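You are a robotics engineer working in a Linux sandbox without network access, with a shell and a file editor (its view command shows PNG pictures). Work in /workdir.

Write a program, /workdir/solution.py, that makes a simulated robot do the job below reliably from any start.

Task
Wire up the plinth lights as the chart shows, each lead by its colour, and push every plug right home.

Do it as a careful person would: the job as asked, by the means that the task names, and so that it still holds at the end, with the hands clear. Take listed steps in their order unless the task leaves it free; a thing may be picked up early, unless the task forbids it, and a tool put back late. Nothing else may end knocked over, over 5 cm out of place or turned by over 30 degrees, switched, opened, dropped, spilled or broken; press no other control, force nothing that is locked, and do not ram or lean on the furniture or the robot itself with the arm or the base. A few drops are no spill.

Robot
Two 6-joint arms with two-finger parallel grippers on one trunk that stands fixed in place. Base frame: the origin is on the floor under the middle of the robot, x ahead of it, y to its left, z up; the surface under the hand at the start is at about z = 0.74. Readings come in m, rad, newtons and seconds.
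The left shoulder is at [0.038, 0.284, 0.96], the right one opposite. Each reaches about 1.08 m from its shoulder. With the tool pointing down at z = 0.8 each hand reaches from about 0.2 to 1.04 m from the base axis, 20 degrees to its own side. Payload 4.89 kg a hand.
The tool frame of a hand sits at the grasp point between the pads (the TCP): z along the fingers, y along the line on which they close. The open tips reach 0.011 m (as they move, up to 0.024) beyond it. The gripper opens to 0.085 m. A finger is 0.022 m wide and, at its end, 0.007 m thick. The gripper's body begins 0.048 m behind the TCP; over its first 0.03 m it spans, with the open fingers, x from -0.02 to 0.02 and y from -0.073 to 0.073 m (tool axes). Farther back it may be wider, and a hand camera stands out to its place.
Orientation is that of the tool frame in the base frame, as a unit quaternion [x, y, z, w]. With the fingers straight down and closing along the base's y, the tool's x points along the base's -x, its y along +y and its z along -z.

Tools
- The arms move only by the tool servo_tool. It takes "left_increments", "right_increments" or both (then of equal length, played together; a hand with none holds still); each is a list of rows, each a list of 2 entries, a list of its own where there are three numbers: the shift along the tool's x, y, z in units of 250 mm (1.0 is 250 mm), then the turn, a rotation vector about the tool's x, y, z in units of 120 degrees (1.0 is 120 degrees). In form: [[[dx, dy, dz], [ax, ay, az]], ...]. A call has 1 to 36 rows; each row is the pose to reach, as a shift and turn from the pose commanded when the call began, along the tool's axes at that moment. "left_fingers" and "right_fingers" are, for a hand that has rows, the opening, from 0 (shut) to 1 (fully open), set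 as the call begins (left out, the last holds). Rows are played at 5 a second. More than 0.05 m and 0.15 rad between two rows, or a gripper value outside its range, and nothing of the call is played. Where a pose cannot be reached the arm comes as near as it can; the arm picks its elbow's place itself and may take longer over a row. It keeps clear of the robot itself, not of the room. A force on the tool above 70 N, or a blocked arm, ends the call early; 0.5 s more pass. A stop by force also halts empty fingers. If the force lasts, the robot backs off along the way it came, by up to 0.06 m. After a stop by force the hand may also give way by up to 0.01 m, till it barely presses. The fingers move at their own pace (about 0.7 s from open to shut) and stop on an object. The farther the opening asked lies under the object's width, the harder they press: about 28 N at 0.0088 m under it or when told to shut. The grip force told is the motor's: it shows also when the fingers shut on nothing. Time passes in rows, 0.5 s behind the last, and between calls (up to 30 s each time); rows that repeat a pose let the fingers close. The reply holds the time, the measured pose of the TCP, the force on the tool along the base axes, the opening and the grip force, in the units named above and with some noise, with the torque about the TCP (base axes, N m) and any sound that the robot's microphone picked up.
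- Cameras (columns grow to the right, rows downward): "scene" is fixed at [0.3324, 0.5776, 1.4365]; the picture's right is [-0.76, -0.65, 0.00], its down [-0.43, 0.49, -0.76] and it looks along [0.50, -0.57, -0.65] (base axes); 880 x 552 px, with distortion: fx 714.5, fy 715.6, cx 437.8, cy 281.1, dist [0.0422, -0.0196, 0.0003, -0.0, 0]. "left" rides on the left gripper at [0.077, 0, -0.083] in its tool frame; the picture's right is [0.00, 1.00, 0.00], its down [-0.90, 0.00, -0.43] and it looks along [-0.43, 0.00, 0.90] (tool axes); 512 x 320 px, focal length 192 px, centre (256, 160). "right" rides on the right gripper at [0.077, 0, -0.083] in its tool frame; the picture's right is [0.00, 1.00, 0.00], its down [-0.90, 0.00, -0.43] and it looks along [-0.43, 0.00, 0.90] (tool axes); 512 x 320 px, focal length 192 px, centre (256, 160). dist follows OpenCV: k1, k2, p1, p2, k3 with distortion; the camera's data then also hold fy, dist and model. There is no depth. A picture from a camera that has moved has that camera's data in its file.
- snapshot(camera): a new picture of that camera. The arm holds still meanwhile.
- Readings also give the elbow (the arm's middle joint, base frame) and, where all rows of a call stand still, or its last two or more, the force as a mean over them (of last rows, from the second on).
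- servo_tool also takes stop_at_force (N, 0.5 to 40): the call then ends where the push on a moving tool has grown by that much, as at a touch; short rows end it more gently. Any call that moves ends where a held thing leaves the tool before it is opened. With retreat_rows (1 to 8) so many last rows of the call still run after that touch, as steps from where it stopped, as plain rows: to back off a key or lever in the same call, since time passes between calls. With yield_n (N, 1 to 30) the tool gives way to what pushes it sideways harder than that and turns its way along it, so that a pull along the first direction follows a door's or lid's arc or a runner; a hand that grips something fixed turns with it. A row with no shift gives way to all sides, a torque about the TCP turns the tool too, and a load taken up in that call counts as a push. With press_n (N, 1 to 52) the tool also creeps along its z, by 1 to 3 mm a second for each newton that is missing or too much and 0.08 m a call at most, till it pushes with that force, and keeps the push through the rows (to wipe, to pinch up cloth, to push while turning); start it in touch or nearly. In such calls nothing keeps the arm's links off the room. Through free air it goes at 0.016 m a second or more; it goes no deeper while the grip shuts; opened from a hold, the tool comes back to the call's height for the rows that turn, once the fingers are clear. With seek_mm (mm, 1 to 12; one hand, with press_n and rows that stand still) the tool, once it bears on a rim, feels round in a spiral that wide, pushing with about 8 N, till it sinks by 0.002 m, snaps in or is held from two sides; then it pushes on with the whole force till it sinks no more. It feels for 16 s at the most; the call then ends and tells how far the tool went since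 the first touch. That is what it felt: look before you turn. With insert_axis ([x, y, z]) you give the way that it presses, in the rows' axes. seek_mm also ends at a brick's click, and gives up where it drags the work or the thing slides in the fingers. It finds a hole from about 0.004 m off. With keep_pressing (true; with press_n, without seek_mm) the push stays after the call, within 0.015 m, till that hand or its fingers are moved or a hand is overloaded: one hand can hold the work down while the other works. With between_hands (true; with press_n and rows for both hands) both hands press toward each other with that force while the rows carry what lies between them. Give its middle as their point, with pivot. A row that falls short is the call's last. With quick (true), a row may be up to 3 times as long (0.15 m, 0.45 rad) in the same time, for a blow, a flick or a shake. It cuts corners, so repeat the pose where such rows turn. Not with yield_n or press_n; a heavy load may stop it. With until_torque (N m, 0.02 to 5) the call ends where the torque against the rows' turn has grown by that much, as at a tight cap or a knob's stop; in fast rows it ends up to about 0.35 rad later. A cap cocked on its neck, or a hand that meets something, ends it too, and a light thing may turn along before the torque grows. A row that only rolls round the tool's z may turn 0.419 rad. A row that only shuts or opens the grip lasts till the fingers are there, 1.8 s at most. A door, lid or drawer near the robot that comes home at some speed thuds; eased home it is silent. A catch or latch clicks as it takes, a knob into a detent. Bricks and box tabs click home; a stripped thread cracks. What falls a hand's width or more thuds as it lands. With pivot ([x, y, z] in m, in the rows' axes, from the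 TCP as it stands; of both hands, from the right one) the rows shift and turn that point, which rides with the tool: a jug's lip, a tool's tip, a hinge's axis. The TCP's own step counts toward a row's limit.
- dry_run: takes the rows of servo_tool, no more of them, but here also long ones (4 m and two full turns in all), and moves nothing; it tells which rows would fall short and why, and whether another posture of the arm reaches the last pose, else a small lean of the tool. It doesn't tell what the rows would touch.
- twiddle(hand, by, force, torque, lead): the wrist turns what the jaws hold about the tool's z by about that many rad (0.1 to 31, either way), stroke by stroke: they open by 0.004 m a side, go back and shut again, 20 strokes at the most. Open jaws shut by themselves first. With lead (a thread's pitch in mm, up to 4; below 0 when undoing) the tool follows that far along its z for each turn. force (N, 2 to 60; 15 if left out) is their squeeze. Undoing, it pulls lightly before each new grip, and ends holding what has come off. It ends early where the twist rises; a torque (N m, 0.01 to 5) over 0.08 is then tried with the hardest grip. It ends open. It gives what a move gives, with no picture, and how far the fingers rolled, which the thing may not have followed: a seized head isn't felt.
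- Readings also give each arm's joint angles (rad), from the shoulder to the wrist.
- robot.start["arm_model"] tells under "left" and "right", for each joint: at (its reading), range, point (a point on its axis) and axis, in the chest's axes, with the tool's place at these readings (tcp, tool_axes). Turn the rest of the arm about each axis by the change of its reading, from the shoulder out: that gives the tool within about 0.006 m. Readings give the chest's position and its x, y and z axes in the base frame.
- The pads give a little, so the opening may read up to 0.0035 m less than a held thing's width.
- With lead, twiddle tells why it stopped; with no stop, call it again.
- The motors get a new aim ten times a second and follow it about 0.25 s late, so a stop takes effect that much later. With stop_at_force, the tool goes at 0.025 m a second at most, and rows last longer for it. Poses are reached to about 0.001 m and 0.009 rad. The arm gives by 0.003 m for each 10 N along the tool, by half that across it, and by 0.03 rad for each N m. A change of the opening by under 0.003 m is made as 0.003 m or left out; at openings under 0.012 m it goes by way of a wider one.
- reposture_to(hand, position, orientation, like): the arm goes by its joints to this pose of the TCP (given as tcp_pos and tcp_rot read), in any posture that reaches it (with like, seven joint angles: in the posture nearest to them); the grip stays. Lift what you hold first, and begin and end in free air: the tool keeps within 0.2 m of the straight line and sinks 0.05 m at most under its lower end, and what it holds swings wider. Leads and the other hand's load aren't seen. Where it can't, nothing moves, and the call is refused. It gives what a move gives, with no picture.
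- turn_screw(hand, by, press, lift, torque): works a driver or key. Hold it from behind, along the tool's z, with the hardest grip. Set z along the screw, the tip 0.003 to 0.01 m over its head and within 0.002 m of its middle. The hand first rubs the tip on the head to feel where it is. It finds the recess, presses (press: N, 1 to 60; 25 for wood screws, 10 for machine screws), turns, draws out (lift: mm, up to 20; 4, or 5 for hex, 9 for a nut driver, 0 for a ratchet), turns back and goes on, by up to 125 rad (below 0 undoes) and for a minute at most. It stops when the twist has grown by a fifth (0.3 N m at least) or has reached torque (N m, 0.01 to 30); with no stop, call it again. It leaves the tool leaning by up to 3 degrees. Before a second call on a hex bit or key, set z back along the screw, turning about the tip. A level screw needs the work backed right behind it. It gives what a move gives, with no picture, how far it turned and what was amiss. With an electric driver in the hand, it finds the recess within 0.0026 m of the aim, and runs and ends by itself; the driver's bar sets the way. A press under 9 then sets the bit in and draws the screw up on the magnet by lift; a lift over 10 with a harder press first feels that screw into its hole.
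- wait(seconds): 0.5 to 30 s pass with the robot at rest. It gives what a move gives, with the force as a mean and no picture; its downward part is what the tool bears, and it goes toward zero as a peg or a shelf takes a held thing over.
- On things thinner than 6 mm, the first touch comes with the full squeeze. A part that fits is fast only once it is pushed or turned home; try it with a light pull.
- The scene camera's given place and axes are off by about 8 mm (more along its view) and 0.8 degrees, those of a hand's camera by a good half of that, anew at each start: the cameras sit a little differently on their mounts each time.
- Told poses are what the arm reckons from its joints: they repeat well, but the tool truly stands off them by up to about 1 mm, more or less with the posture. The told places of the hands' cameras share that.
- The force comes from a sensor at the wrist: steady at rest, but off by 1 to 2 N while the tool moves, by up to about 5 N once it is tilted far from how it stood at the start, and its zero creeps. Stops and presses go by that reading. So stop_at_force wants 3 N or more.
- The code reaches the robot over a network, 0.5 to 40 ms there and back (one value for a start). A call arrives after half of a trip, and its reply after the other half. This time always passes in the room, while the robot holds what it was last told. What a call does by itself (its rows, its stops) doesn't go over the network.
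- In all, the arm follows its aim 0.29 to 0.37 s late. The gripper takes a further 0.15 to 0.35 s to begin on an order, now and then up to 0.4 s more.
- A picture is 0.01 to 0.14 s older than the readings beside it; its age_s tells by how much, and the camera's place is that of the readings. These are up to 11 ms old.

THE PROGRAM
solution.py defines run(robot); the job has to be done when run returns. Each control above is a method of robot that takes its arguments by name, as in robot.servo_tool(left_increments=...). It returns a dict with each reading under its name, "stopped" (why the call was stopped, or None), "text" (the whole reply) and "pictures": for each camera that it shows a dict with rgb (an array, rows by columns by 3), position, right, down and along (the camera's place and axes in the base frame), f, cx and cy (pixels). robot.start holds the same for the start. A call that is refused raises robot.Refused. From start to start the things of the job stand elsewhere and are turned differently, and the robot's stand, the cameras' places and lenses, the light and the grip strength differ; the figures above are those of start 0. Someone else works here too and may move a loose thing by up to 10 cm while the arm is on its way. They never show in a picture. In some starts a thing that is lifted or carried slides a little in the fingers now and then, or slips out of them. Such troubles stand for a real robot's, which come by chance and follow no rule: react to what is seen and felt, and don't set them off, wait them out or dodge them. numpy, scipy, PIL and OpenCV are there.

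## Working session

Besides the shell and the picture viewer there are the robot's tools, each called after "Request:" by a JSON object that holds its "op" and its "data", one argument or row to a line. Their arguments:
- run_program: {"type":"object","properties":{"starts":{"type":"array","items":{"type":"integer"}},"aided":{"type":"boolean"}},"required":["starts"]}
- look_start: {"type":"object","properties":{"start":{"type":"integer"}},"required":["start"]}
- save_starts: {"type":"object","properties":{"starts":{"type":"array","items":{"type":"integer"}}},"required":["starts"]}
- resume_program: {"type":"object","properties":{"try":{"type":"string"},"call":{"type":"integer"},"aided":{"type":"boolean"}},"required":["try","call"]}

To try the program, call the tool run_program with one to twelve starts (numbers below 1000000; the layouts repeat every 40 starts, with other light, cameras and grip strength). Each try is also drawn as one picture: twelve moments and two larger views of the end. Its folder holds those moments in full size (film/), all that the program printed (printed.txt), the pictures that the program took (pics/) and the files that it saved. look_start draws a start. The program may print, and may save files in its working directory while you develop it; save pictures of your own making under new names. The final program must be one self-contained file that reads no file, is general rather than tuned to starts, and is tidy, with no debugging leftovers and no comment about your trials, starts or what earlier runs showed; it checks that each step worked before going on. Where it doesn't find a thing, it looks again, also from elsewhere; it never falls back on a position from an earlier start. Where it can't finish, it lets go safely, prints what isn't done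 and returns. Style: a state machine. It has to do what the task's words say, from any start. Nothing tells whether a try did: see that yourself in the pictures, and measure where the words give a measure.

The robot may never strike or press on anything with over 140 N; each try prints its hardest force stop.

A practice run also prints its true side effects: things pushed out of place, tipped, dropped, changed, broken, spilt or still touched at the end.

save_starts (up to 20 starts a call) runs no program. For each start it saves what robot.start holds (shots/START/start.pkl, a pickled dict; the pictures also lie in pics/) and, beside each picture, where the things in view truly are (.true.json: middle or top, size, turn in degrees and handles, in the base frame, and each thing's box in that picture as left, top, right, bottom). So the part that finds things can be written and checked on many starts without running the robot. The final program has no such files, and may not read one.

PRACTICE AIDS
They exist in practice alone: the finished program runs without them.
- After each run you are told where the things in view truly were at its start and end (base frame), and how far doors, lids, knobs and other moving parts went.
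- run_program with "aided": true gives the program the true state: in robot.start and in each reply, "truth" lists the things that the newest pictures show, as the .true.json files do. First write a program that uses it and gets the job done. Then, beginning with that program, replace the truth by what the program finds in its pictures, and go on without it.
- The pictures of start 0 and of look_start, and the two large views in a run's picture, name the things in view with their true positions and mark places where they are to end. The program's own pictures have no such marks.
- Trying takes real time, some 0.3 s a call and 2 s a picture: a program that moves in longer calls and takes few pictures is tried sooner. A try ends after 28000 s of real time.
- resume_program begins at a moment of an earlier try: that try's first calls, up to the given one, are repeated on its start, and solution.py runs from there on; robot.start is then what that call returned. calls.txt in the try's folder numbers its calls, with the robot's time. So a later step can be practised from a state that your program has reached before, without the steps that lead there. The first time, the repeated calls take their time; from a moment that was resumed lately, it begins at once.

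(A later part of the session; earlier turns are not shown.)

Request:
{"op": "run_program", "data": {
  "starts": [92,93,94,95,96,97,98,99,100,101,102,103],
  "aided": true
}}

```text
start 92: the program ran to its end; ended at 929 s after 505 calls; force stops 0; side effects: none; picture: runs/024_start92/film.png
truly, at the start (base frame, m): black lead middle [0.64, 0.132, 0.744]; black plug middle [0.751, 0.149, 0.746], turned -100.0 degrees; black plug middle [0.739, 0.078, 0.746], turned -100.0 degrees; white lead middle [0.688, 0.322, 0.743]; white plug middle [0.758, 0.395, 0.746], turned -64.0 degrees; white plug middle [0.79, 0.33, 0.746], turned -64.0 degrees; yellow lead middle [0.715, -0.099, 0.743]; yellow plug middle [0.808, -0.058, 0.746], turned -87.0 degrees; yellow plug middle [0.812, -0.13, 0.746], turned -87.0 degrees; red lead middle [0.695, 0.09, 0.743]; red plug middle [0.807, 0.107, 0.746], turned -100.0 degrees; red plug middle [0.795, 0.036, 0.746], turned -100.0 degrees; blue lead middle [0.613, -0.216, 0.743]; blue plug middle [0.705, -0.179, 0.746], turned -89.0 degrees; blue plug middle [0.706, -0.251, 0.746], turned -89.0 degrees; green lead middle [0.605, -0.091, 0.743]
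truly, at the end (base frame, m): black lead middle [0.745, 0.27, 0.757]; black plug middle [0.842, 0.365, 0.774], turned -90.0 degrees; black plug middle [0.842, 0.174, 0.774], turned -90.0 degrees; white lead middle [0.751, 0.245, 0.76]; white plug middle [0.844, 0.283, 0.774], turned -90.0 degrees; white plug middle [0.844, 0.212, 0.774], turned -90.0 degrees; yellow lead middle [0.751, 0.063, 0.758]; yellow plug middle [0.844, 0.098, 0.774], turned -90.0 degrees; yellow plug middle [0.844, 0.029, 0.774], turned -90.0 degrees; red lead middle [0.744, 0.047, 0.757]; red plug middle [0.842, 0.136, 0.774], turned -90.0 degrees; red plug middle [0.842, -0.044, 0.774], turned -90.0 degrees; blue lead middle [0.751, -0.125, 0.758]; blue plug middle [0.842, -0.096, 0.774], turned -90.0 degrees; blue plug middle [0.842, -0.166, 0.774], turned -90.0 degrees; green lead middle [0.751, -0.254, 0.758]

start 93: the program ran to its end; ended at 842 s after 489 calls; force stops 0; side effects: none; picture: runs/024_start93/film.png
truly, at the start (base frame, m): black lead middle [0.726, 0.211, 0.743]; black plug middle [0.834, 0.243, 0.746], turned -92.0 degrees; black plug middle [0.832, 0.171, 0.746], turned -92.0 degrees; white lead middle [0.691, 0.367, 0.743]; white plug middle [0.79, 0.387, 0.746], turned -100.0 degrees; white plug middle [0.778, 0.316, 0.746], turned -100.0 degrees; yellow lead middle [0.72, -0.078, 0.743]; yellow plug middle [0.796, -0.011, 0.746], turned -70.0 degrees; yellow plug middle [0.821, -0.079, 0.746], turned -70.0 degrees; red lead middle [0.689, 0.103, 0.743]; red plug middle [0.797, 0.139, 0.746], turned -90.0 degrees; red plug middle [0.796, 0.067, 0.746], turned -90.0 degrees; blue lead middle [0.726, -0.272, 0.743]; blue plug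 middle [0.826, -0.268, 0.746], turned -109.0 degrees; blue plug middle [0.803, -0.336, 0.746], turned -109.0 degrees; green lead middle [0.748, -0.164, 0.743]
truly, at the end (base frame, m): black lead middle [0.795, 0.271, 0.757]; black plug middle [0.892, 0.365, 0.774], turned -90.0 degrees; black plug middle [0.892, 0.174, 0.774], turned -90.0 degrees; white lead middle [0.801, 0.245, 0.76]; white plug middle [0.894, 0.283, 0.774], turned -90.0 degrees; white plug middle [0.894, 0.212, 0.774], turned -90.0 degrees; yellow lead middle [0.801, 0.067, 0.76]; yellow plug middle [0.894, 0.098, 0.774], turned -90.0 degrees; yellow plug middle [0.894, 0.029, 0.774], turned -90.0 degrees; red lead middle [0.794, 0.045, 0.757]; red plug middle [0.892, 0.136, 0.774], turned -90.0 degrees; red plug middle [0.892, -0.044, 0.774], turned -90.0 degrees; blue lead middle [0.806, -0.147, 0.76]; blue plug middle [0.892, -0.096, 0.774], turned -90.0 degrees; blue plug middle [0.892, -0.166, 0.774], turned -90.0 degrees; green lead middle [0.821, -0.217, 0.765]

start 94: the program ran to its end; ended at 850 s after 486 calls; force stops 0; side effects: none; picture: runs/024_start94/film.png
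truly, at the start (base frame, m): black lead middle [0.665, 0.128, 0.743]; black plug middle [0.776, 0.175, 0.746], turned -75.0 degrees; black plug middle [0.767, 0.097, 0.746], turned -84.0 degrees; white lead middle [0.637, 0.34, 0.743]; white plug middle [0.737, 0.322, 0.746], turned -121.0 degrees; white plug middle [0.7, 0.26, 0.746], turned -121.0 degrees; yellow lead middle [0.673, -0.087, 0.743]; yellow plug middle [0.771, -0.065, 0.746], turned -98.0 degrees; yellow plug middle [0.761, -0.136, 0.746], turned -98.0 degrees; red lead middle [0.695, 0.037, 0.743]; red plug middle [0.809, 0.049, 0.746], turned -92.0 degrees; red plug middle [0.792, -0.016, 0.746], turned -104.0 degrees; blue lead middle [0.699, -0.377, 0.743]; blue plug middle [0.774, -0.312, 0.746], turned -70.0 degrees; blue plug middle [0.798, -0.379, 0.746], turned -70.0 degrees; green lead middle [0.681, -0.259, 0.743]
truly, at the end (base frame, m): black lead middle [0.745, 0.223, 0.757]; black plug middle [0.842, 0.315, 0.774], turned -90.0 degrees; black plug middle [0.842, 0.124, 0.774], turned -90.0 degrees; white lead middle [0.751, 0.196, 0.76]; white plug middle [0.844, 0.233, 0.774], turned -90.0 degrees; white plug middle [0.844, 0.162, 0.774], turned -90.0 degrees; yellow lead middle [0.751, 0.017, 0.76]; yellow plug middle [0.844, 0.048, 0.774], turned -90.0 degrees; yellow plug middle [0.844, -0.021, 0.774], turned -90.0 degrees; red lead middle [0.744, -0.006, 0.757]; red plug middle [0.842, 0.086, 0.774], turned -89.0 degrees; red plug middle [0.842, -0.094, 0.774], turned -90.0 degrees; blue lead middle [0.757, -0.206, 0.762]; blue plug middle [0.842, -0.146, 0.774], turned -90.0 degrees; blue plug middle [0.842, -0.216, 0.774], turned -90.0 degrees; green lead middle [0.752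, -0.294, 0.759]

start 95: the program ran to its end; ended at 921 s after 541 calls; force stops 0; side effects: none; picture: runs/024_start95/film.png
truly, at the start (base frame, m): black lead middle [0.687, 0.232, 0.743]; black plug middle [0.8, 0.219, 0.746], turned -114.0 degrees; black plug middle [0.769, 0.155, 0.746], turned -115.0 degrees; white lead middle [0.663, 0.315, 0.744]; white plug middle [0.759, 0.351, 0.746], turned -88.0 degrees; white plug middle [0.758, 0.28, 0.746], turned -91.0 degrees; yellow lead middle [0.752, -0.087, 0.743]; yellow plug middle [0.815, -0.015, 0.746], turned -62.0 degrees; yellow plug middle [0.856, -0.073, 0.746], turned -67.0 degrees; red lead middle [0.737, 0.092, 0.743]; red plug middle [0.85, 0.102, 0.746], turned -104.0 degrees; red plug middle [0.833, 0.032, 0.746], turned -104.0 degrees; blue lead middle [0.76, -0.235, 0.744]; blue plug middle [0.845, -0.183, 0.746], turned -80.0 degrees; blue plug middle [0.858, -0.254, 0.746], turned -80.0 degrees; green lead middle [0.756, -0.18, 0.743]
truly, at the end (base frame, m): black lead middle [0.795, 0.268, 0.757]; black plug middle [0.892, 0.365, 0.774], turned -90.0 degrees; black plug middle [0.892, 0.174, 0.774], turned -90.0 degrees; white lead middle [0.809, 0.276, 0.763]; white plug middle [0.894, 0.283, 0.774], turned -90.0 degrees; white plug middle [0.894, 0.212, 0.774], turned -90.0 degrees; yellow lead middle [0.801, 0.067, 0.76]; yellow plug middle [0.894, 0.098, 0.774], turned -90.0 degrees; yellow plug middle [0.894, 0.029, 0.774], turned -90.0 degrees; red lead middle [0.794, 0.045, 0.757]; red plug middle [0.892, 0.136, 0.774], turned -90.0 degrees; red plug middle [0.892, -0.044, 0.774], turned -90.0 degrees; blue lead middle [0.807, -0.155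, 0.762]; blue plug middle [0.892, -0.096, 0.774], turned -90.0 degrees; blue plug middle [0.892, -0.166, 0.774], turned -90.0 degrees; green lead middle [0.802, -0.244, 0.758]

start 96: the program ran to its end; ended at 898 s after 507 calls; force stops 0; side effects: none; picture: runs/024_start96/film.png
truly, at the start (base frame, m): black lead middle [0.693, 0.201, 0.743]; black plug middle [0.791, 0.256, 0.746], turned -79.0 degrees; black plug middle [0.805, 0.185, 0.746], turned -79.0 degrees; white lead middle [0.724, 0.309, 0.743]; white plug middle [0.787, 0.389, 0.746], turned -59.0 degrees; white plug middle [0.824, 0.327, 0.746], turned -59.0 degrees; yellow lead middle [0.726, 0.014, 0.745]; yellow plug middle [0.839, 0.009, 0.747], turned -112.0 degrees; yellow plug middle [0.782, -0.063, 0.746], turned -112.0 degrees; red lead middle [0.732, 0.037, 0.743]; red plug middle [0.795, 0.127, 0.746], turned -51.0 degrees; red plug middle [0.842, 0.072, 0.746], turned -58.0 degrees; blue lead middle [0.761, -0.356, 0.743]; blue plug middle [0.841, -0.296, 0.746], turned -74.0 degrees; blue plug middle [0.861, -0.366, 0.746], turned -74.0 degrees; green lead middle [0.669, -0.111, 0.743]
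truly, at the end (base frame, m): black lead middle [0.795, 0.27, 0.757]; black plug middle [0.892, 0.365, 0.774], turned -90.0 degrees; black plug middle [0.892, 0.174, 0.774], turned -90.0 degrees; white lead middle [0.801, 0.245, 0.76]; white plug middle [0.894, 0.283, 0.774], turned -90.0 degrees; white plug middle [0.894, 0.212, 0.774], turned -90.0 degrees; yellow lead middle [0.802, 0.051, 0.76]; yellow plug middle [0.894, 0.098, 0.774], turned -90.0 degrees; yellow plug middle [0.894, 0.029, 0.774], turned -90.0 degrees; red lead middle [0.794, 0.053, 0.757]; red plug middle [0.892, 0.136, 0.774], turned -90.0 degrees; red plug middle [0.892, -0.044, 0.774], turned -90.0 degrees; blue lead middle [0.801, -0.131, 0.758]; blue plug middle [0.892, -0.096, 0.774], turned -90.0 degrees; blue plug middle [0.892, -0.166, 0.774], turned -90.0 degrees; green lead middle [0.804, -0.269, 0.758]

start 97: the program ran to its end; ended at 1039 s after 586 calls; force stops 0; side effects: none; picture: runs/024_start97/film.png
truly, at the start (base frame, m): black lead middle [0.647, 0.117, 0.743]; black plug middle [0.743, 0.176, 0.746], turned -77.0 degrees; black plug middle [0.76, 0.106, 0.746], turned -77.0 degrees; white lead middle [0.609, 0.259, 0.743]; white plug middle [0.696, 0.311, 0.746], turned -80.0 degrees; white plug middle [0.708, 0.24, 0.746], turned -80.0 degrees; yellow lead middle [0.668, -0.093, 0.743]; yellow plug middle [0.754, -0.04, 0.746], turned -79.0 degrees; yellow plug middle [0.768, -0.11, 0.746], turned -79.0 degrees; red lead middle [0.644, 0.03, 0.743]; red plug middle [0.749, 0.071, 0.746], turned -87.0 degrees; red plug middle [0.753, -0.001, 0.746], turned -87.0 degrees; blue lead middle [0.717, -0.354, 0.743]; blue plug middle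 [0.815, -0.334, 0.746], turned -100.0 degrees; blue plug middle [0.803, -0.405, 0.746], turned -100.0 degrees; green lead middle [0.649, -0.234, 0.743]
truly, at the end (base frame, m): black lead middle [0.745, 0.22, 0.757]; black plug middle [0.842, 0.315, 0.774], turned -90.0 degrees; black plug middle [0.842, 0.124, 0.774], turned -90.0 degrees; white lead middle [0.751, 0.195, 0.76]; white plug middle [0.844, 0.233, 0.774], turned -90.0 degrees; white plug middle [0.844, 0.162, 0.774], turned -90.0 degrees; yellow lead middle [0.751, 0.017, 0.759]; yellow plug middle [0.844, 0.048, 0.774], turned -90.0 degrees; yellow plug middle [0.844, -0.021, 0.774], turned -90.0 degrees; red lead middle [0.744, -0.005, 0.757]; red plug middle [0.842, 0.086, 0.774], turned -90.0 degrees; red plug middle [0.842, -0.094, 0.774], turned -90.0 degrees; blue lead middle [0.751, -0.184, 0.759]; blue plug middle [0.842, -0.146, 0.774], turned -90.0 degrees; blue plug middle [0.842, -0.216, 0.774], turned -90.0 degrees; green lead middle [0.752, -0.304, 0.758]

start 98: the program ran to its end; ended at 989 s after 552 calls; force stops 0; side effects: none; picture: runs/024_start98/film.png
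truly, at the start (base frame, m): black lead middle [0.684, 0.128, 0.743]; black plug middle [0.79, 0.167, 0.746], turned -88.0 degrees; black plug middle [0.792, 0.095, 0.746], turned -88.0 degrees; white lead middle [0.674, 0.224, 0.743]; white plug middle [0.743, 0.298, 0.746], turned -64.0 degrees; white plug middle [0.775, 0.234, 0.746], turned -64.0 degrees; yellow lead middle [0.689, -0.13, 0.743]; yellow plug middle [0.756, -0.052, 0.746], turned -59.0 degrees; yellow plug middle [0.785, -0.114, 0.746], turned -60.0 degrees; red lead middle [0.696, 0.108, 0.744]; red plug middle [0.807, 0.134, 0.746], turned -96.0 degrees; red plug middle [0.799, 0.063, 0.746], turned -96.0 degrees; blue lead middle [0.667, -0.34, 0.743]; blue plug middle [0.766, -0.351, 0.746], turned -117.0 degrees; blue plug middle [0.733, -0.415, 0.746], turned -117.0 degrees; green lead middle [0.709, -0.216, 0.743]
truly, at the end (base frame, m): black lead middle [0.746, 0.216, 0.757]; black plug middle [0.842, 0.124, 0.774], turned -90.0 degrees; white lead middle [0.751, 0.194, 0.759]; white plug middle [0.844, 0.233, 0.774], turned -90.0 degrees; white plug middle [0.844, 0.162, 0.774], turned -90.0 degrees; yellow lead middle [0.751, 0.014, 0.758]; yellow plug middle [0.844, 0.048, 0.774], turned -90.0 degrees; yellow plug middle [0.844, -0.021, 0.774], turned -90.0 degrees; red lead middle [0.768, 0.033, 0.758]; red plug middle [0.842, 0.086, 0.774], turned -91.0 degrees; red plug middle [0.842, -0.094, 0.774], turned -90.0 degrees; blue lead middle [0.757, -0.205, 0.762]; blue plug middle [0.842, -0.146, 0.774], turned -90.0 degrees; blue plug middle [0.842, -0.216, 0.774], turned -90.0 degrees; green lead middle [0.752, -0.294, 0.758]; green plug middle [0.842, -0.268, 0.774],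 turned -90.0 degrees

start 99: the program ran to its end; ended at 1012 s after 574 calls; force stops 0; side effects: none; picture: runs/024_start99/film.png
truly, at the start (base frame, m): black lead middle [0.649, 0.138, 0.743]; black plug middle [0.762, 0.132, 0.746], turned -112.0 degrees; black plug middle [0.736, 0.065, 0.746], turned -112.0 degrees; white lead middle [0.699, 0.225, 0.743]; white plug middle [0.788, 0.273, 0.746], turned -82.0 degrees; white plug middle [0.798, 0.202, 0.746], turned -82.0 degrees; yellow lead middle [0.688, -0.151, 0.743]; yellow plug middle [0.787, -0.125, 0.746], turned -91.0 degrees; yellow plug middle [0.778, -0.194, 0.746], turned -96.0 degrees; red lead middle [0.641, -0.071, 0.743]; red plug middle [0.741, -0.006, 0.746], turned -66.0 degrees; red plug middle [0.743, -0.067, 0.746], turned -66.0 degrees; blue lead middle [0.658, -0.429, 0.743]; blue plug middle [0.753, -0.399, 0.746], turned -94.0 degrees; blue plug middle [0.749, -0.471, 0.746], turned -94.0 degrees; green lead middle [0.624, -0.214, 0.744]
truly, at the end (base frame, m): black lead middle [0.746, 0.163, 0.758]; black plug middle [0.842, 0.265, 0.774], turned -89.0 degrees; black plug middle [0.842, 0.074, 0.774], turned -90.0 degrees; white lead middle [0.754, 0.165, 0.761]; white plug middle [0.844, 0.183, 0.774], turned -90.0 degrees; white plug middle [0.844, 0.112, 0.774], turned -90.0 degrees; yellow lead middle [0.751, -0.033, 0.759]; yellow plug middle [0.844, -0.002, 0.774], turned -90.0 degrees; yellow plug middle [0.844, -0.071, 0.774], turned -90.0 degrees; red lead middle [0.744, -0.056, 0.757]; red plug middle [0.842, 0.036, 0.774], turned -89.0 degrees; red plug middle [0.842, -0.144, 0.774], turned -90.0 degrees; blue lead middle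 [0.751, -0.231, 0.758]; blue plug middle [0.842, -0.196, 0.774], turned -90.0 degrees; blue plug middle [0.842, -0.266, 0.774], turned -90.0 degrees; green lead middle [0.758, -0.358, 0.764]

start 100: the program ran to its end; ended at 985 s after 554 calls; force stops 0; side effects: none; picture: runs/024_start100/film.png
truly, at the start (base frame, m): black lead middle [0.643, 0.141, 0.743]; black plug middle [0.743, 0.194, 0.746], turned -80.0 degrees; black plug middle [0.755, 0.123, 0.746], turned -80.0 degrees; white lead middle [0.696, 0.246, 0.743]; white plug middle [0.78, 0.304, 0.746], turned -76.0 degrees; white plug middle [0.797, 0.234, 0.746], turned -76.0 degrees; yellow lead middle [0.707, -0.123, 0.743]; yellow plug middle [0.786, -0.06, 0.746], turned -72.0 degrees; yellow plug middle [0.809, -0.129, 0.746], turned -72.0 degrees; red lead middle [0.679, 0.048, 0.743]; red plug middle [0.792, 0.06, 0.746], turned -103.0 degrees; red plug middle [0.776, -0.011, 0.746], turned -103.0 degrees; blue lead middle [0.694, -0.4, 0.743]; blue plug middle [0.769, -0.335, 0.746], turned -70.0 degrees; blue plug middle [0.793, -0.402, 0.746], turned -70.0 degrees; green lead middle [0.708, -0.208, 0.743]
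truly, at the end (base frame, m): black lead middle [0.746, 0.213, 0.758]; black plug middle [0.842, 0.315, 0.774], turned -89.0 degrees; black plug middle [0.842, 0.124, 0.774], turned -90.0 degrees; white lead middle [0.754, 0.215, 0.761]; white plug middle [0.844, 0.233, 0.774], turned -90.0 degrees; white plug middle [0.844, 0.162, 0.774], turned -90.0 degrees; yellow lead middle [0.751, 0.017, 0.759]; yellow plug middle [0.844, 0.048, 0.774], turned -90.0 degrees; yellow plug middle [0.844, -0.021, 0.774], turned -90.0 degrees; red lead middle [0.744, -0.005, 0.757]; red plug middle [0.842, 0.086, 0.774], turned -90.0 degrees; red plug middle [0.842, -0.094, 0.774], turned -90.0 degrees; blue lead middle [0.751, -0.18, 0.758]; blue plug middle [0.842, -0.146, 0.774], turned -90.0 degrees; blue plug middle [0.842, -0.216, 0.774], turned -90.0 degrees; green lead middle [0.751, -0.303, 0.758]

start 101: the program ran to its end; ended at 936 s after 531 calls; force stops 0; side effects: none; picture: runs/024_start101/film.png
truly, at the start (base frame, m): black lead middle [0.647, 0.091, 0.743]; black plug middle [0.724, 0.174, 0.746], turned -61.0 degrees; black plug middle [0.759, 0.111, 0.746], turned -61.0 degrees; white lead middle [0.624, 0.222, 0.743]; white plug middle [0.688, 0.3, 0.746], turned -60.0 degrees; white plug middle [0.724, 0.238, 0.746], turned -60.0 degrees; yellow lead middle [0.658, -0.08, 0.743]; yellow plug middle [0.759, -0.081, 0.746], turned -106.0 degrees; yellow plug middle [0.735, -0.141, 0.746], turned -112.0 degrees; red lead middle [0.71, 0.015, 0.743]; red plug middle [0.818, 0.048, 0.746], turned -90.0 degrees; red plug middle [0.815, -0.023, 0.746], turned -96.0 degrees; blue lead middle [0.615, -0.367, 0.743]; blue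 plug middle [0.699, -0.314, 0.746], turned -79.0 degrees; blue plug middle [0.713, -0.385, 0.746], turned -79.0 degrees; green lead middle [0.668, -0.226, 0.743]
truly, at the end (base frame, m): black lead middle [0.745, 0.22, 0.757]; black plug middle [0.842, 0.315, 0.774], turned -89.0 degrees; black plug middle [0.842, 0.124, 0.774], turned -90.0 degrees; white lead middle [0.751, 0.195, 0.76]; white plug middle [0.844, 0.233, 0.774], turned -90.0 degrees; white plug middle [0.844, 0.162, 0.774], turned -90.0 degrees; yellow lead middle [0.751, 0.015, 0.76]; yellow plug middle [0.844, 0.048, 0.774], turned -90.0 degrees; yellow plug middle [0.844, -0.021, 0.774], turned -90.0 degrees; red lead middle [0.744, -0.003, 0.756]; red plug middle [0.842, 0.086, 0.774], turned -90.0 degrees; red plug middle [0.842, -0.094, 0.774], turned -91.0 degrees; blue lead middle [0.751, -0.181, 0.758]; blue plug middle [0.842, -0.146, 0.774], turned -90.0 degrees; blue plug middle [0.842, -0.216, 0.774], turned -90.0 degrees; green lead middle [0.752, -0.303, 0.759]

start 102: the program ran to its end; ended at 970 s after 542 calls; force stops 0; side effects: none; picture: runs/024_start102/film.png
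truly, at the start (base frame, m): black lead middle [0.694, 0.191, 0.743]; black plug middle [0.807, 0.198, 0.746], turned -105.0 degrees; black plug middle [0.789, 0.129, 0.746], turned -105.0 degrees; white lead middle [0.634, 0.32, 0.743]; white plug middle [0.734, 0.338, 0.746], turned -100.0 degrees; white plug middle [0.721, 0.267, 0.746], turned -100.0 degrees; yellow lead middle [0.705, -0.098, 0.743]; yellow plug middle [0.805, -0.064, 0.746], turned -103.0 degrees; yellow plug middle [0.788, -0.134, 0.746], turned -103.0 degrees; red lead middle [0.657, 0.007, 0.743]; red plug middle [0.762, 0.047, 0.746], turned -88.0 degrees; red plug middle [0.765, -0.025, 0.746], turned -88.0 degrees; blue lead middle [0.599, -0.385, 0.743]; blue plug middle [0.68, -0.328, 0.746], turned -76.0 degrees; blue plug middle [0.698, -0.398, 0.746], turned -76.0 degrees; green lead middle [0.612, -0.163, 0.743]
truly, at the end (base frame, m): black lead middle [0.746, 0.212, 0.758]; black plug middle [0.842, 0.315, 0.774], turned -90.0 degrees; black plug middle [0.842, 0.124, 0.774], turned -90.0 degrees; white lead middle [0.753, 0.213, 0.76]; white plug middle [0.844, 0.233, 0.774], turned -90.0 degrees; white plug middle [0.844, 0.162, 0.774], turned -90.0 degrees; yellow lead middle [0.754, -0.001, 0.759]; yellow plug middle [0.844, 0.048, 0.774], turned -90.0 degrees; yellow plug middle [0.844, -0.021, 0.774], turned -90.0 degrees; red lead middle [0.744, 0.003, 0.756]; red plug middle [0.842, 0.086, 0.774], turned -90.0 degrees; red plug middle [0.842, -0.094, 0.774], turned -91.0 degrees; blue lead middle [0.751, -0.181, 0.758]; blue plug middle [0.842, -0.146, 0.774], turned -90.0 degrees; blue plug middle [0.842, -0.216, 0.774], turned -90.0 degrees; green lead middle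 [0.752, -0.305, 0.758]

start 103: the program ran to its end; ended at 899 s after 513 calls; force stops 0; side effects: none; picture: runs/024_start103/film.png
truly, at the start (base frame, m): black lead middle [0.725, 0.164, 0.743]; black plug middle [0.84, 0.188, 0.746], turned -88.0 degrees; black plug middle [0.824, 0.124, 0.746], turned -90.0 degrees; white lead middle [0.728, 0.262, 0.743]; white plug middle [0.823, 0.298, 0.746], turned -90.0 degrees; white plug middle [0.823, 0.226, 0.746], turned -90.0 degrees; yellow lead middle [0.681, -0.098, 0.744]; yellow plug middle [0.773, -0.055, 0.746], turned -87.0 degrees; yellow plug middle [0.778, -0.127, 0.747], turned -85.0 degrees; red lead middle [0.716, 0.075, 0.743]; red plug middle [0.829, 0.078, 0.746], turned -103.0 degrees; red plug middle [0.809, 0.01, 0.746], turned -107.0 degrees; blue lead middle [0.674, -0.346, 0.743]; blue plug middle [0.773, -0.334, 0.746], turned -104.0 degrees; blue plug middle [0.755, -0.404, 0.746], turned -104.0 degrees; green lead middle [0.753, -0.144, 0.743]
truly, at the end (base frame, m): black lead middle [0.795, 0.22, 0.757]; black plug middle [0.892, 0.315, 0.774], turned -90.0 degrees; black plug middle [0.892, 0.124, 0.774], turned -90.0 degrees; white lead middle [0.802, 0.195, 0.758]; white plug middle [0.894, 0.233, 0.774], turned -90.0 degrees; white plug middle [0.894, 0.162, 0.774], turned -90.0 degrees; yellow lead middle [0.802, 0.001, 0.76]; yellow plug middle [0.894, 0.048, 0.774], turned -90.0 degrees; yellow plug middle [0.894, -0.021, 0.774], turned -90.0 degrees; red lead middle [0.794, 0.003, 0.757]; red plug middle [0.892, 0.086, 0.774], turned -90.0 degrees; red plug middle [0.892, -0.094, 0.774], turned -90.0 degrees; blue lead middle [0.808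, -0.21, 0.76]; blue plug middle [0.892, -0.146, 0.774], turned -90.0 degrees; blue plug middle [0.892, -0.216, 0.774], turned -90.0 degrees; green lead middle [0.822, -0.256, 0.763]
```

```bash
cd /workdir && cat mk.sh && ls && wc -l src/*.py clean.py solution.py && python3 odd.py '024*' | grep -v "black -> POWER.*veri regr" | cut -c1-170 | head -50
```

```text
cd /workdir
cat src/[a-f]_*.py > clean.py
if [ "$1" = clean ]; then cp clean.py solution.py; else cat clean.py src/x_debug.py > solution.py; fi
python3 -c "import solution"
acc.py
ba0.py
base.py
clean.py
clean_old.py
cmp.py
coarse.py
crop.py
dev.py
entry.py
ep.py
fin.py
mk.sh
mkres.sh
mont.py
odd.py
pics
plan_img.py
rec.py
resume_table.py
runs
sc2.pkl
sc2.py
seeks.py
shots
shove.py
show.sh
snaps.py
solution.py
src
src_v1
src_v2
src_v3
start0
surv.pkl
surv.py
t1.py
t10.py
t11.py
t2.py
t3.py
t4.py
t5.py
t6.py
t7.py
t8.py
t9.py
t_cal.py
t_plug.py
trc.py
trc2.py
v
   320 src/a_head.py
   298 src/b_plugs.py
   156 src/c_arms.py
   129 src/d_grasp.py
   289 src/e_order.py
   466 src/f_job.py
    38 src/x_collect.py
    69 src/x_debug.py
    17 src/x_resume.py
    29 src/x_seek.py
  1658 clean.py
  1727 solution.py
  5196 total
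== 024_start92 14 episodes 
  425 blue -> PLINTH 2 IN right plug [-147, -302] 0deg tug [-193, -294] -> [-218, -263] | surv tug |  |  
== 024_start93 13 episodes 
== 024_start94 13 episodes 
== 024_start95 15 episodes 
  166 yellow -> [-85, -128] 0deg right plug [-49, -123] 20deg | surv insp gras carr put_ |  |  [[0,0,2]] cost 0.0 
  378 green -> [-85, -184] 0deg right plug [-57, -194] 0deg | surv insp gras carr put_ |  |  [[0,0,2]] cost 0.0 
== 024_start96 14 episodes 
  425 green -> PLINTH 2 OUT right plug [-139, -173] -30deg tug [-184, -230] -> [-167, -369] | surv tug |  |  
== 024_start97 21 episodes 
  426 green -> PLINTH 2 OUT right plug [-130, -170] 60deg | surv insp gras carr |  |  [[-10,0,2],[0,0,2]] back 0.045 cost 2.5 
  452 green -> PLINTH 2 OUT right plug [-145, -203] 70deg tug [-164, -247] -> [-216, -276] | surv tug |  |  
  504 yellow -> SENSE left plug [-14, 48] 0deg | veri regr pres |  |  
  513 red -> PLINTH 1 IN right plug [-14, -94] 0deg | veri regr pres |  |  
  522 blue -> PLINTH 1 OUT right plug [-14, -146] 0deg | veri regr pres |  |  
  531 blue -> PLINTH 2 IN right plug [-14, -216] 0deg | veri regr pres |  |  
  540 green -> PLINTH 3 IN right plug [-14, -338] 0deg | veri regr pres |  |  
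  549 yellow -> SENSOR OUT right plug [-14, -21] 0deg | veri regr pres |  |  
== 024_start98 16 episodes 
  55 black -> [-85, 44] 0deg left plug [-61, 94] 0deg | surv insp gras |  |  [[10,0,2],[0,0,2]] cost 0.8 
  74 black -> [-85, 44] 0deg left plug [-61, 94] 0deg | surv insp gras carr put_ |  |  [[10,0,2],[0,0,2]] cost 0.8 
  354 green -> [-85, -182] 0deg right plug [-52, -182] 0deg | surv insp gras carr put_ |  |  [[0,0,2]] cost 0.0 
== 024_start99 16 episodes 
  201 green -> PLINTH 2 OUT right plug [-136, -120] 40deg | surv insp gras carr ente put_ |  |  [[20,0,5],[0,0,5]] cost 2.4 
  416 blue -> PLINTH 1 OUT right plug [-100, -348] 0deg | surv insp gras |  |  [[-60,0,2],[0,0,2]] back 0.095 cost 5.8 
  480 blue -> PLINTH 2 IN right plug [-112, -368] -60deg | surv insp gras carr ente put_ |  |  [[10,0,2],[0,0,2]] cost 0.8 
== 024_start100 16 episodes 
  162 yellow -> [-85, -128] 0deg right plug [-48, -128] 20deg | surv insp gras carr put_ |  |  [[0,0,2]] cost 0.0 
  407 blue -> PLINTH 1 OUT right plug [-84, -332] 20deg | surv insp |  |  [[0,23,15],[0,0,15],[0,0,5]] back 0.035 cost 8.4 
  429 blue -> PLINTH 1 OUT right plug [-84, -332] 20deg tug [-159, -359] -> [-240, -384] | surv tug |  |  
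== 024_start101 16 episodes 
  238 yellow -> SENSE right plug [-100, -81] -20deg | surv insp |  |  [[0,-22,15],[0,0,15],[0,0,2]] back 0.035 cost 6.9 
  254 yellow -> SENSE right plug [-100, -81] -20deg tug [-189, -46] -> [-245, 17] | surv tug |  |  
  380 green -> PLINTH 2 OUT right plug [-87, -203] 40deg | surv insp |  |  [[30,0,2],[0,0,2]] cost 9.0 
  396 green -> PLINTH 2 OUT right plug [-85, -203] 30deg tug [-142, -247] -> [-202, -307] | surv tug |  |  
== 024_start102 15 episodes 
  16 black -> [-85, 197] 0deg left plug [-48, 197] -20deg | surv insp gras carr put_ |  |  [[0,0,2]] cost 0.0 
  190 yellow -> [-85, -57] 0deg right plug [-52, -62] -10deg | surv insp gras carr put_ |  |  [[0,0,2]] cost 0.0 
== 024_start103 14 episodes 
  387 blue -> PLINTH 1 OUT right plug [-130, -333] -20deg | surv insp gras |  |  [[44,-30,5],[44,0,5],[0,0,5]] back 0.035 cost 5.2 
```

```bash
cd /workdir && sed -n 1,420p clean.py
```

```text
"""Wire up the plinth lights: twelve plugs of six leads into a row of seven boxes.

All work is done in the bench frame: its origin lies on the table in the plane of the
boxes' fronts, x runs into the boxes, y along the row to the left, z up. Units: m, rad, N.
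"""
import itertools
import re
from collections import Counter
from dataclasses import dataclass
from enum import Enum, auto

import cv2
import numpy as np
from scipy import ndimage
from scipy.optimize import least_squares
from scipy.sparse import csr_matrix
from scipy.sparse.csgraph import dijkstra
from scipy.spatial import cKDTree
from scipy.spatial.transform import Rotation

# ---------------------------------------------------------------- the job and its parts

CHART = {
    "black": ("SUPPLY OUT", "CONTROLLER POWER"),
    "white": ("DIMMER OUT", "CONTROLLER DIM"),
    "yellow": ("CONTROLLER SENSE", "SENSOR OUT"),
    "red": ("CONTROLLER LIGHT", "PLINTH 1 IN"),
    "blue": ("PLINTH 1 OUT", "PLINTH 2 IN"),
    "green": ("PLINTH 2 OUT", "PLINTH 3 IN"),
}
COLOUR_FOR = {socket: colour for colour, sockets in CHART.items() for socket in sockets}
SOCKETS = {  # place along the row, width and height of the mouth
    "SUPPLY OUT": (0.315, 0.0065, 0.0065),
    "DIMMER OUT": (0.233, 0.0046, 0.0046),
    "CONTROLLER DIM": (0.162, 0.0046, 0.0046),
    "CONTROLLER POWER": (0.124, 0.0065, 0.0065),
    "CONTROLLER LIGHT": (0.086, 0.0065, 0.0065),
    "CONTROLLER SENSE": (0.048, 0.0132, 0.0094),
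    "SENSOR OUT": (-0.021, 0.0132, 0.0094),
    "PLINTH 1 IN": (-0.094, 0.0065, 0.0065),
    "PLINTH 1 OUT": (-0.146, 0.0065, 0.0065),
    "PLINTH 2 IN": (-0.216, 0.0065, 0.0065),
    "PLINTH 2 OUT": (-0.268, 0.0065, 0.0065),
    "PLINTH 3 IN": (-0.338, 0.0065, 0.0065),
}
BOXES = [  # left side, right side, depth, shade of the top
    (0.348, 0.281, 0.088, 0.1), (0.260, 0.206, 0.060, 1.0), (0.184, 0.026, 0.060, 1.0),
    (0.006, -0.048, 0.050, 1.0), (-0.070, -0.170, 0.086, 0.85),
    (-0.192, -0.292, 0.086, 0.85), (-0.314, -0.414, 0.086, 0.85),
]
TABLE_Z = 0.74
TABLE_FRONT, TABLE_LEFT, TABLE_RIGHT = -0.25, 0.37, -0.45  # of the part that is safely inside its edges
BOX_HEIGHT = 0.065
SOCKET_Z = 0.034

BODY_LENGTH, BODY_HEIGHT, SLEEVE_LENGTH = 0.028, 0.013, 0.009
BODY_WIDTH = {colour: 0.015 if colour == "yellow" else 0.013 for colour in CHART}
PIN_LENGTH = {colour: {"yellow": 0.013, "white": 0.014}.get(colour, 0.009) for colour in CHART}
PIN_WIDTH = {colour: {"yellow": 0.012, "white": 0.0035}.get(colour, 0.0055) for colour in CHART}

CORD_LENGTH = {colour: 0.35 if colour in ("black", "red") else 0.294 for colour in CHART}
LINK = 0.002  # spacing of the points of a traced cord
NEUTRAL = ("black", "white")

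MAX_OPENING = 0.085
FINGER_WIDTH, FINGER_THICKNESS = 0.022, 0.007
TIP_REACH = 0.024  # of nearly shut fingers, beyond the TCP
HANDS = ("left", "right")
LEANS = (0.15, 0.22, 0.3, 0.38, 0.46)  # of the fingers, forward; more lean gives more reach


# ---------------------------------------------------------------- geometry

def turn(axis, angle):
    return Rotation.from_euler(axis, angle).as_matrix()


def wrap(angle):
    return (angle + np.pi) % (2 * np.pi) - np.pi


def tool_axes(yaw=0.0, lean=0.0):
    """Fingers down, facing along yaw, their tips leant forward by lean."""
    return turn("z", yaw) @ turn("y", -lean) @ np.diag([-1.0, 1.0, -1.0])


@dataclass
class Pose:
    p: np.ndarray
    R: np.ndarray

    def __matmul__(self, other):
        return Pose(self.p + self.R @ other.p, self.R @ other.R)

    def inverse(self):
        return Pose(-self.R.T @ self.p, self.R.T)

    def carry(self, points):
        return np.asarray(points) @ self.R.T + self.p

    @property
    def heading(self):
        return np.arctan2(self.R[1, 0], self.R[0, 0])

    def at_height(self, z):
        return Pose(np.array([*self.p[:2], z]), self.R)

    def shifted(self, shift):
        return Pose(self.p + np.asarray(shift, float), self.R)

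    def towards(self, other, share):
        spin = Rotation.from_matrix(self.R.T @ other.R).as_rotvec()
        return Pose(self.p + share * (other.p - self.p),
                    self.R @ Rotation.from_rotvec(share * spin).as_matrix())

    def gap(self, other):
        return np.linalg.norm(other.p - self.p), Rotation.from_matrix(self.R.T @ other.R).magnitude()


def small_pose(values):
    return Pose(np.array(values[:3], float), Rotation.from_rotvec(values[3:6]).as_matrix())


def level_pose(x, y, z, yaw):
    return Pose(np.array([x, y, z], float), turn("z", yaw))


def tool_pose(x, y, z, yaw=0.0, lean=0.0):
    return Pose(np.array([x, y, z], float), tool_axes(yaw, lean))


# ---------------------------------------------------------------- pictures

class View:
    """A hand camera's picture and the camera's pose (right, down, along)."""

    def __init__(self, picture, pose=None):
        axes = np.stack([picture["right"], picture["down"], picture["along"]], axis=1)
        self.told = Pose(np.array(picture["position"], float), Rotation.from_matrix(axes).as_matrix())
        self.pose = pose or self.told
        self.rgb = np.asarray(picture["rgb"], np.float32)
        self.grey = self.rgb.mean(axis=2)
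        self.f = float(picture["f"])
        self.centre = np.array([picture["cx"], picture["cy"]]) - 0.5
        self.free = self._not_gripper()
        self.colours = None

    def _not_gripper(self):
        """The gripper is the dark thing that reaches in from the picture's lower edge."""
        top = int(0.54 * len(self.grey))
        dark = cv2.GaussianBlur(self.grey, (0, 0), 1.0) < 0.3 * np.percentile(self.grey[:top], 70)
        dark[:top] = False
        dark = cv2.morphologyEx(dark.astype(np.uint8), cv2.MORPH_OPEN, np.ones((3, 3), np.uint8))
        labels = cv2.connectedComponents(dark)[1]
        gripper = np.isin(labels, labels[-1][labels[-1] > 0]).astype(np.uint8)
        gripper = cv2.morphologyEx(gripper, cv2.MORPH_CLOSE, np.ones((11, 11), np.uint8))
        return (1 - cv2.dilate(gripper, np.ones((13, 13), np.uint8))).astype(np.float32)

    def project(self, points, pose=None):
        pose = pose or self.pose
        local = (np.asarray(points) - pose.p) @ pose.R
        return self.centre + self.f * local[..., :2] / np.maximum(local[..., 2:], 1e-3)

    def sample(self, image, points):
        """The image's values at a two-dimensional array of points in space."""
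        uv = np.clip(self.project(points), -50, 2000).astype(np.float32)
        return cv2.remap(image, uv[..., 0], uv[..., 1], cv2.INTER_LINEAR)

    def on_plane(self, axis, value):
        """For each pixel the point where its ray meets a plane across that axis."""
        rows, columns = np.indices(self.grey.shape)
        rays = np.stack([columns - self.centre[0], rows - self.centre[1],
                         np.full(rows.shape, self.f)], axis=-1) @ self.pose.R.T
        slope = np.where(np.abs(rays[..., axis]) < 1e-6, 1e-6, rays[..., axis])
        reach = (value - self.pose.p[axis]) / slope
        return self.pose.p + rays * np.where(reach > 0, reach, 1.0)[..., None]


def grid(xs, ys, z):
    x, y = np.meshgrid(xs, ys, indexing="ij")
    return np.stack([x, y, np.full(x.shape, z)], axis=-1)


# ---------------------------------------------------------------- finding the row of boxes

def row_template(step):
    """How the boxes' tops look from above, and the place of its first cell."""
    corner = (-0.03, -0.44)
    x, y = np.meshgrid(np.arange(corner[0], 0.1, step), np.arange(corner[1], 0.36, step), indexing="ij")
    shades = np.full(x.shape, 0.5, np.float32)
    for left, right, depth, shade in BOXES:
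        shades[(y < left) & (y > right) & (x > 0) & (x < depth)] = shade
    for left, right, _, _ in BOXES[-3:]:
        shades[np.hypot(x - 0.052, y - (left + right) / 2) < 0.029] = 1.05  # lamp
    shades[np.hypot(x - 0.04, y - SOCKETS["DIMMER OUT"][0]) < 0.016] = 0.2  # knob
    shades[(abs(x - 0.055) < 0.016) & (abs(y - SOCKETS["SUPPLY OUT"][0]) < 0.028)] = 0.8  # label
    return shades, corner


def locate_row(views):
    """The bench frame, roughly, from views in the base frame; with the quality of the match."""
    step = 0.003
    template, corner = row_template(step)
    ones = np.ones_like(template)
    cells = grid(np.arange(0.6, 1.15, step), np.arange(-0.72, 0.66, step), TABLE_Z + BOX_HEIGHT)

    def slide(image, kernel):
        return cv2.matchTemplate(image, kernel, cv2.TM_CCORR)

    best = (-1.0, None)
    for yaw in np.radians(np.arange(-12, 13)):
        points = cells @ turn("z", yaw).T
        total, weight = 0.0, 0.1 * template.size
        for view in views:
            seen = view.sample(view.free, points)
            shade = view.sample(view.grey, points) / 255
            count = slide(seen, ones) + 1
            sum_shade, sum_template = slide(shade * seen, ones), slide(seen, template)
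            cross = slide(shade * seen, template) - sum_shade * sum_template / count
            spread = ((slide(shade ** 2 * seen, ones) - sum_shade ** 2 / count)
                      * (slide(seen, template ** 2) - sum_template ** 2 / count))
            total = total + count * cross / np.sqrt(np.maximum(spread, 1.0))
            weight = weight + count
        match = total / weight
        cell = np.unravel_index(match.argmax(), match.shape)
        if match[cell] > best[0]:
            x, y, _ = turn("z", yaw) @ (cells[cell] - [*corner, 0])
            best = (float(match[cell]), level_pose(x, y, TABLE_Z, yaw))
    return best


def socket_point(name):
    return np.array([0.0, SOCKETS[name][0], SOCKET_Z])


def seated(socket, gap=0.0):
    """A plug's pose in line with the socket, its body that far from the box."""
    return level_pose(-BODY_LENGTH / 2 - gap, SOCKETS[socket][0], SOCKET_Z, 0.0)


def dark_spots(view):
    """Compact dark spots on the boxes' fronts: their y, z and width."""
    step = 0.0005
    ys = np.arange(-0.17, 0.17, step) + view.pose.p[1] - view.pose.R[1, 2] / view.pose.R[0, 2] * view.pose.p[0]
    zs = SOCKET_Z + np.arange(-0.026, 0.026, step)
    z, y = np.meshgrid(zs, ys, indexing="ij")
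    points = np.stack([np.zeros_like(y), y, z], axis=-1)
    shade = cv2.GaussianBlur(view.sample(view.grey, points), (0, 0), 0.8)
    seen = view.sample(view.free, points) > 0.99
    around = cv2.morphologyEx(cv2.GaussianBlur(shade, (0, 0), 1.5), cv2.MORPH_CLOSE, np.ones((31, 31), np.uint8))
    darkness = 1 - shade / np.maximum(around, 1)
    count, labels, boxes, _ = cv2.connectedComponentsWithStats((darkness > 0.42).astype(np.uint8))
    spots = []
    for label in range(1, count):
        width, height, area = boxes[label, 2:]
        if not (5 <= height <= 24 and 0.65 <= width / height <= 1.8 and area >= 0.66 * width * height):
            continue
        inner = cv2.dilate((labels == label).astype(np.uint8), np.ones((7, 7), np.uint8))
        ring = cv2.dilate(inner, np.ones((5, 5), np.uint8)) > inner
        if not seen[ring].all() or darkness[ring].max() > 0.36:
            continue
        weight = np.clip(darkness - np.median(darkness[ring]) - 0.08, 0, 0.5) * inner
        spots.append([np.sum(weight * y) / weight.sum(), np.sum(weight * z) / weight.sum(), width * step])
    return np.array(spots).reshape(-1, 3)


def match_sockets(view, slack):
    """The sockets that the view shows, with their pixels; the view may be off by slack."""
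    spots = dark_spots(view)
    names = list(SOCKETS)
    model = np.array([[SOCKETS[name][0], SOCKET_Z, SOCKETS[name][1]] for name in names])
    alike = np.abs(spots[:, None, 2] - model[None, :, 2]) < 0.0035
    apart = np.linalg.norm(spots[:, None, :2] - model[None, :, :2], axis=2)
    best = (0.0, [])
    for spot, socket in zip(*np.nonzero(alike & (apart < slack))):
        for scale in np.arange(1 - 9 * slack, 1 + 9 * slack, 0.015):
            moved = spots[spot, :2] + scale * (model[:, :2] - model[socket, :2])
            misses = np.linalg.norm(spots[:, None, :2] - moved[None], axis=2)
            pairs = list(zip(*np.nonzero(alike & (misses < 0.003))))
            score = sum(1 - misses[pair] / 0.006 for pair in pairs) - 0.5 * apart[spot, socket] / slack
            if len(pairs) >= 2 and score > best[0]:
                best = (score, pairs)
    return [(names[socket], view.project([0.0, *spots[spot, :2]])) for spot, socket in best[1]]


def calibrate(views, rough):
    """Solve for the bench frame and the camera's seat on its mount from views of the sockets.

    Returns both, or None where the sightings don't agree.
    """
    def unpack(values):
        return level_pose(*values[:4]), small_pose(values[4:])

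    guess = np.array([*rough.p, rough.heading, 0, 0, 0, 0, 0, 0])
    doubt = np.array([0.02, 0.02, 0.003, 0.05, 0.015, 0.015, 0.015, 0.03, 0.03, 0.03])
    values = guess
    for slack in (0.035, 0.015, 0.008, 0.005):
        bench, seat = unpack(values)
        sightings = []
        for view in views:
            view.pose = bench.inverse() @ view.told @ seat
            found = match_sockets(view, slack)
            if found:
                sightings.append((view, np.array([socket_point(name) for name, _ in found]),
                                  np.array([pixel for _, pixel in found])))
        if len(sightings) < 4:
            return None

        def errors(trial):
            bench, seat = unpack(trial)
            return np.concatenate([(view.project(points, bench.inverse() @ view.told @ seat) - pixels).ravel()
                                   for view, points, pixels in sightings] + [(trial - guess) / doubt])

        fit = least_squares(errors, values, loss="soft_l1", f_scale=0.4, x_scale=doubt)
        values = fit.x
    misses = np.linalg.norm(fit.fun[:-len(guess)].reshape(-1, 2), axis=1)
    if np.sum(misses < 1.0) < max(11, 0.8 * len(misses)):
        return None
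    return unpack(values)


# ---------------------------------------------------------------- finding leads and plugs

def ramp(values, zero, one):
    return np.clip((values - zero) / (one - zero), 0, 1).astype(np.float32)


def hue_maps(rgb, table_colour):
    """How far each pixel is red, yellow, green or blue, from 0 to 1."""
    balanced = rgb * (table_colour.mean() / table_colour)
    r, g, b = np.moveaxis(balanced, 2, 0)
    top = balanced.max(axis=2) + 10
    return {
        "red": ramp((r - np.maximum(g, b)) / top, 0.2, 0.5) * ramp((g - b) / np.maximum(r - b, 1), 0.35, 0.2),
        "yellow": ramp((np.minimum(r, g) - b) / top, 0.14, 0.42) * ramp((g - b) / np.maximum(r - b, 1), 0.48, 0.6),
        "green": ramp((g - np.maximum(r, b)) / top, 0.06, 0.26),
        "blue": ramp((b - np.maximum(r, g)) / top, 0.08, 0.32),
    }


def classify(view):
    """Give the view a map for each lead's colour, and a mask of where these maps hold."""
    if view.colours is not None:
        return
    x, y, _ = np.moveaxis(view.on_plane(2, 0.0), 2, 0)
    usable = (x < -0.002) & (view.free > 0.5)
    table = usable & (x > TABLE_FRONT) & (y > TABLE_RIGHT) & (y < TABLE_LEFT)
    rgb = cv2.GaussianBlur(view.rgb, (0, 0), 0.5)
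    view.table_colour = np.median(rgb[table if table.sum() > 500 else view.free > 0.5], axis=0) + 1
    view.colours = hue_maps(rgb, view.table_colour)
    hued = cv2.dilate((sum(view.colours.values()) > 0.3).astype(np.uint8), np.ones((3, 3), np.uint8)) > 0

    balanced = rgb / view.table_colour
    tint = (balanced.max(axis=2) - balanced.min(axis=2)) / (balanced.max(axis=2) + 0.1)
    grey = rgb.mean(axis=2)
    plain = (usable & ~hued & (tint < 0.3)).astype(np.float32)
    window = 2 * int(np.clip(0.026 * view.f / max(view.pose.p[2], 0.05), 12, 45)) + 1
    for _ in range(2):
        nearby = cv2.GaussianBlur(grey * plain, (0, 0), window / 5) + 1e-6 * view.table_colour.mean()
        nearby /= cv2.GaussianBlur(plain, (0, 0), window / 5) + 1e-6
        ground = cv2.medianBlur(np.where(plain > 0, grey, nearby).astype(np.uint8), window)
        view.contrast = grey / (ground + 1.0)
        plain *= cv2.erode((np.abs(view.contrast - 1) < 0.25).astype(np.uint8), np.ones((3, 3), np.uint8))
    neutral = ~hued & usable
    view.colours["white"] = ramp(view.contrast, 1.1, 1.6) * neutral * ramp(tint, 0.45, 0.35)
    view.colours["black"] = ramp(view.contrast, 0.9, 0.55) * neutral * ramp(tint, 0.4, 0.3)
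    view.usable = usable.astype(np.float32)


def closed(view, image, radius):
    """The view's image with dark gaps filled in, up to that radius on the table."""
    size = 2 * int(radius * view.f / max(view.pose.p[2], 0.05)) + 1
    return cv2.morphologyEx(image, cv2.MORPH_CLOSE, cv2.getStructuringElement(cv2.MORPH_ELLIPSE, (size, size)))


def solid_map(view, colour):
    """The colour's map, with the glossy tops of black plugs filled in."""
    found = view.colours[colour]
    if colour != "black":
        return found
    return np.maximum(found, closed(view, found, 0.0065) * ramp(view.contrast, 1.1, 0.9))


def hiding(view, colour):
    """How far each pixel may hide this lead. A black cord across a white plug shows only as a streak."""
    if colour != "white":
        return other_leads(view, colour)
    return np.maximum(other_leads(view, colour), ramp(view.contrast / (closed(view, view.contrast, 0.0065) + 0.01), 0.8, 0.62))


def past_plugs(view, sockets):
    """A mask of the pixels that don't show the plugs in these sockets."""
    mask = np.ones(view.grey.shape, np.float32)
    corners = np.array(list(itertools.product((-0.028, 0.014), (-0.009, 0.009), (-0.008, 0.008))))
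    for socket in sockets:
        pixels = np.clip(view.project(seated(socket).carry(corners)), -5000, 5000)
        cv2.fillConvexPoly(mask, cv2.convexHull(np.rint(pixels).astype(np.int32)), 0.0)
    return mask


def evenly(line):
    """The line with its points LINK apart."""
    run = np.concatenate([[0], np.cumsum(np.linalg.norm(np.diff(line, axis=0), axis=1))])
    return np.column_stack([np.interp(np.arange(0, run[-1] + LINK, LINK), run, values) for values in line.T])


def intersections(first, second):
    """Where two lines cross: the index on each, and the place."""
    def cross(a, b):
        return a[..., 0] * b[..., 1] - a[..., 1] * b[..., 0]

    u, v, apart = np.diff(first, axis=0)[:, None], np.diff(second, axis=0)[None], second[None, :-1] - first[:-1, None]
    slant = np.where(np.abs(cross(u, v)) > 1e-9, cross(u, v), np.inf)
    s, t = cross(apart, v) / slant, cross(apart, u) / slant
    return [(i, j, first[i] + s[i, j] * u[i, 0]) for i, j in np.argwhere((s > 0) & (s <= 1) & (t > 0) & (t <= 1))]


class Plan:
    """The table seen from above, pieced together from views: a map for each colour."""
```

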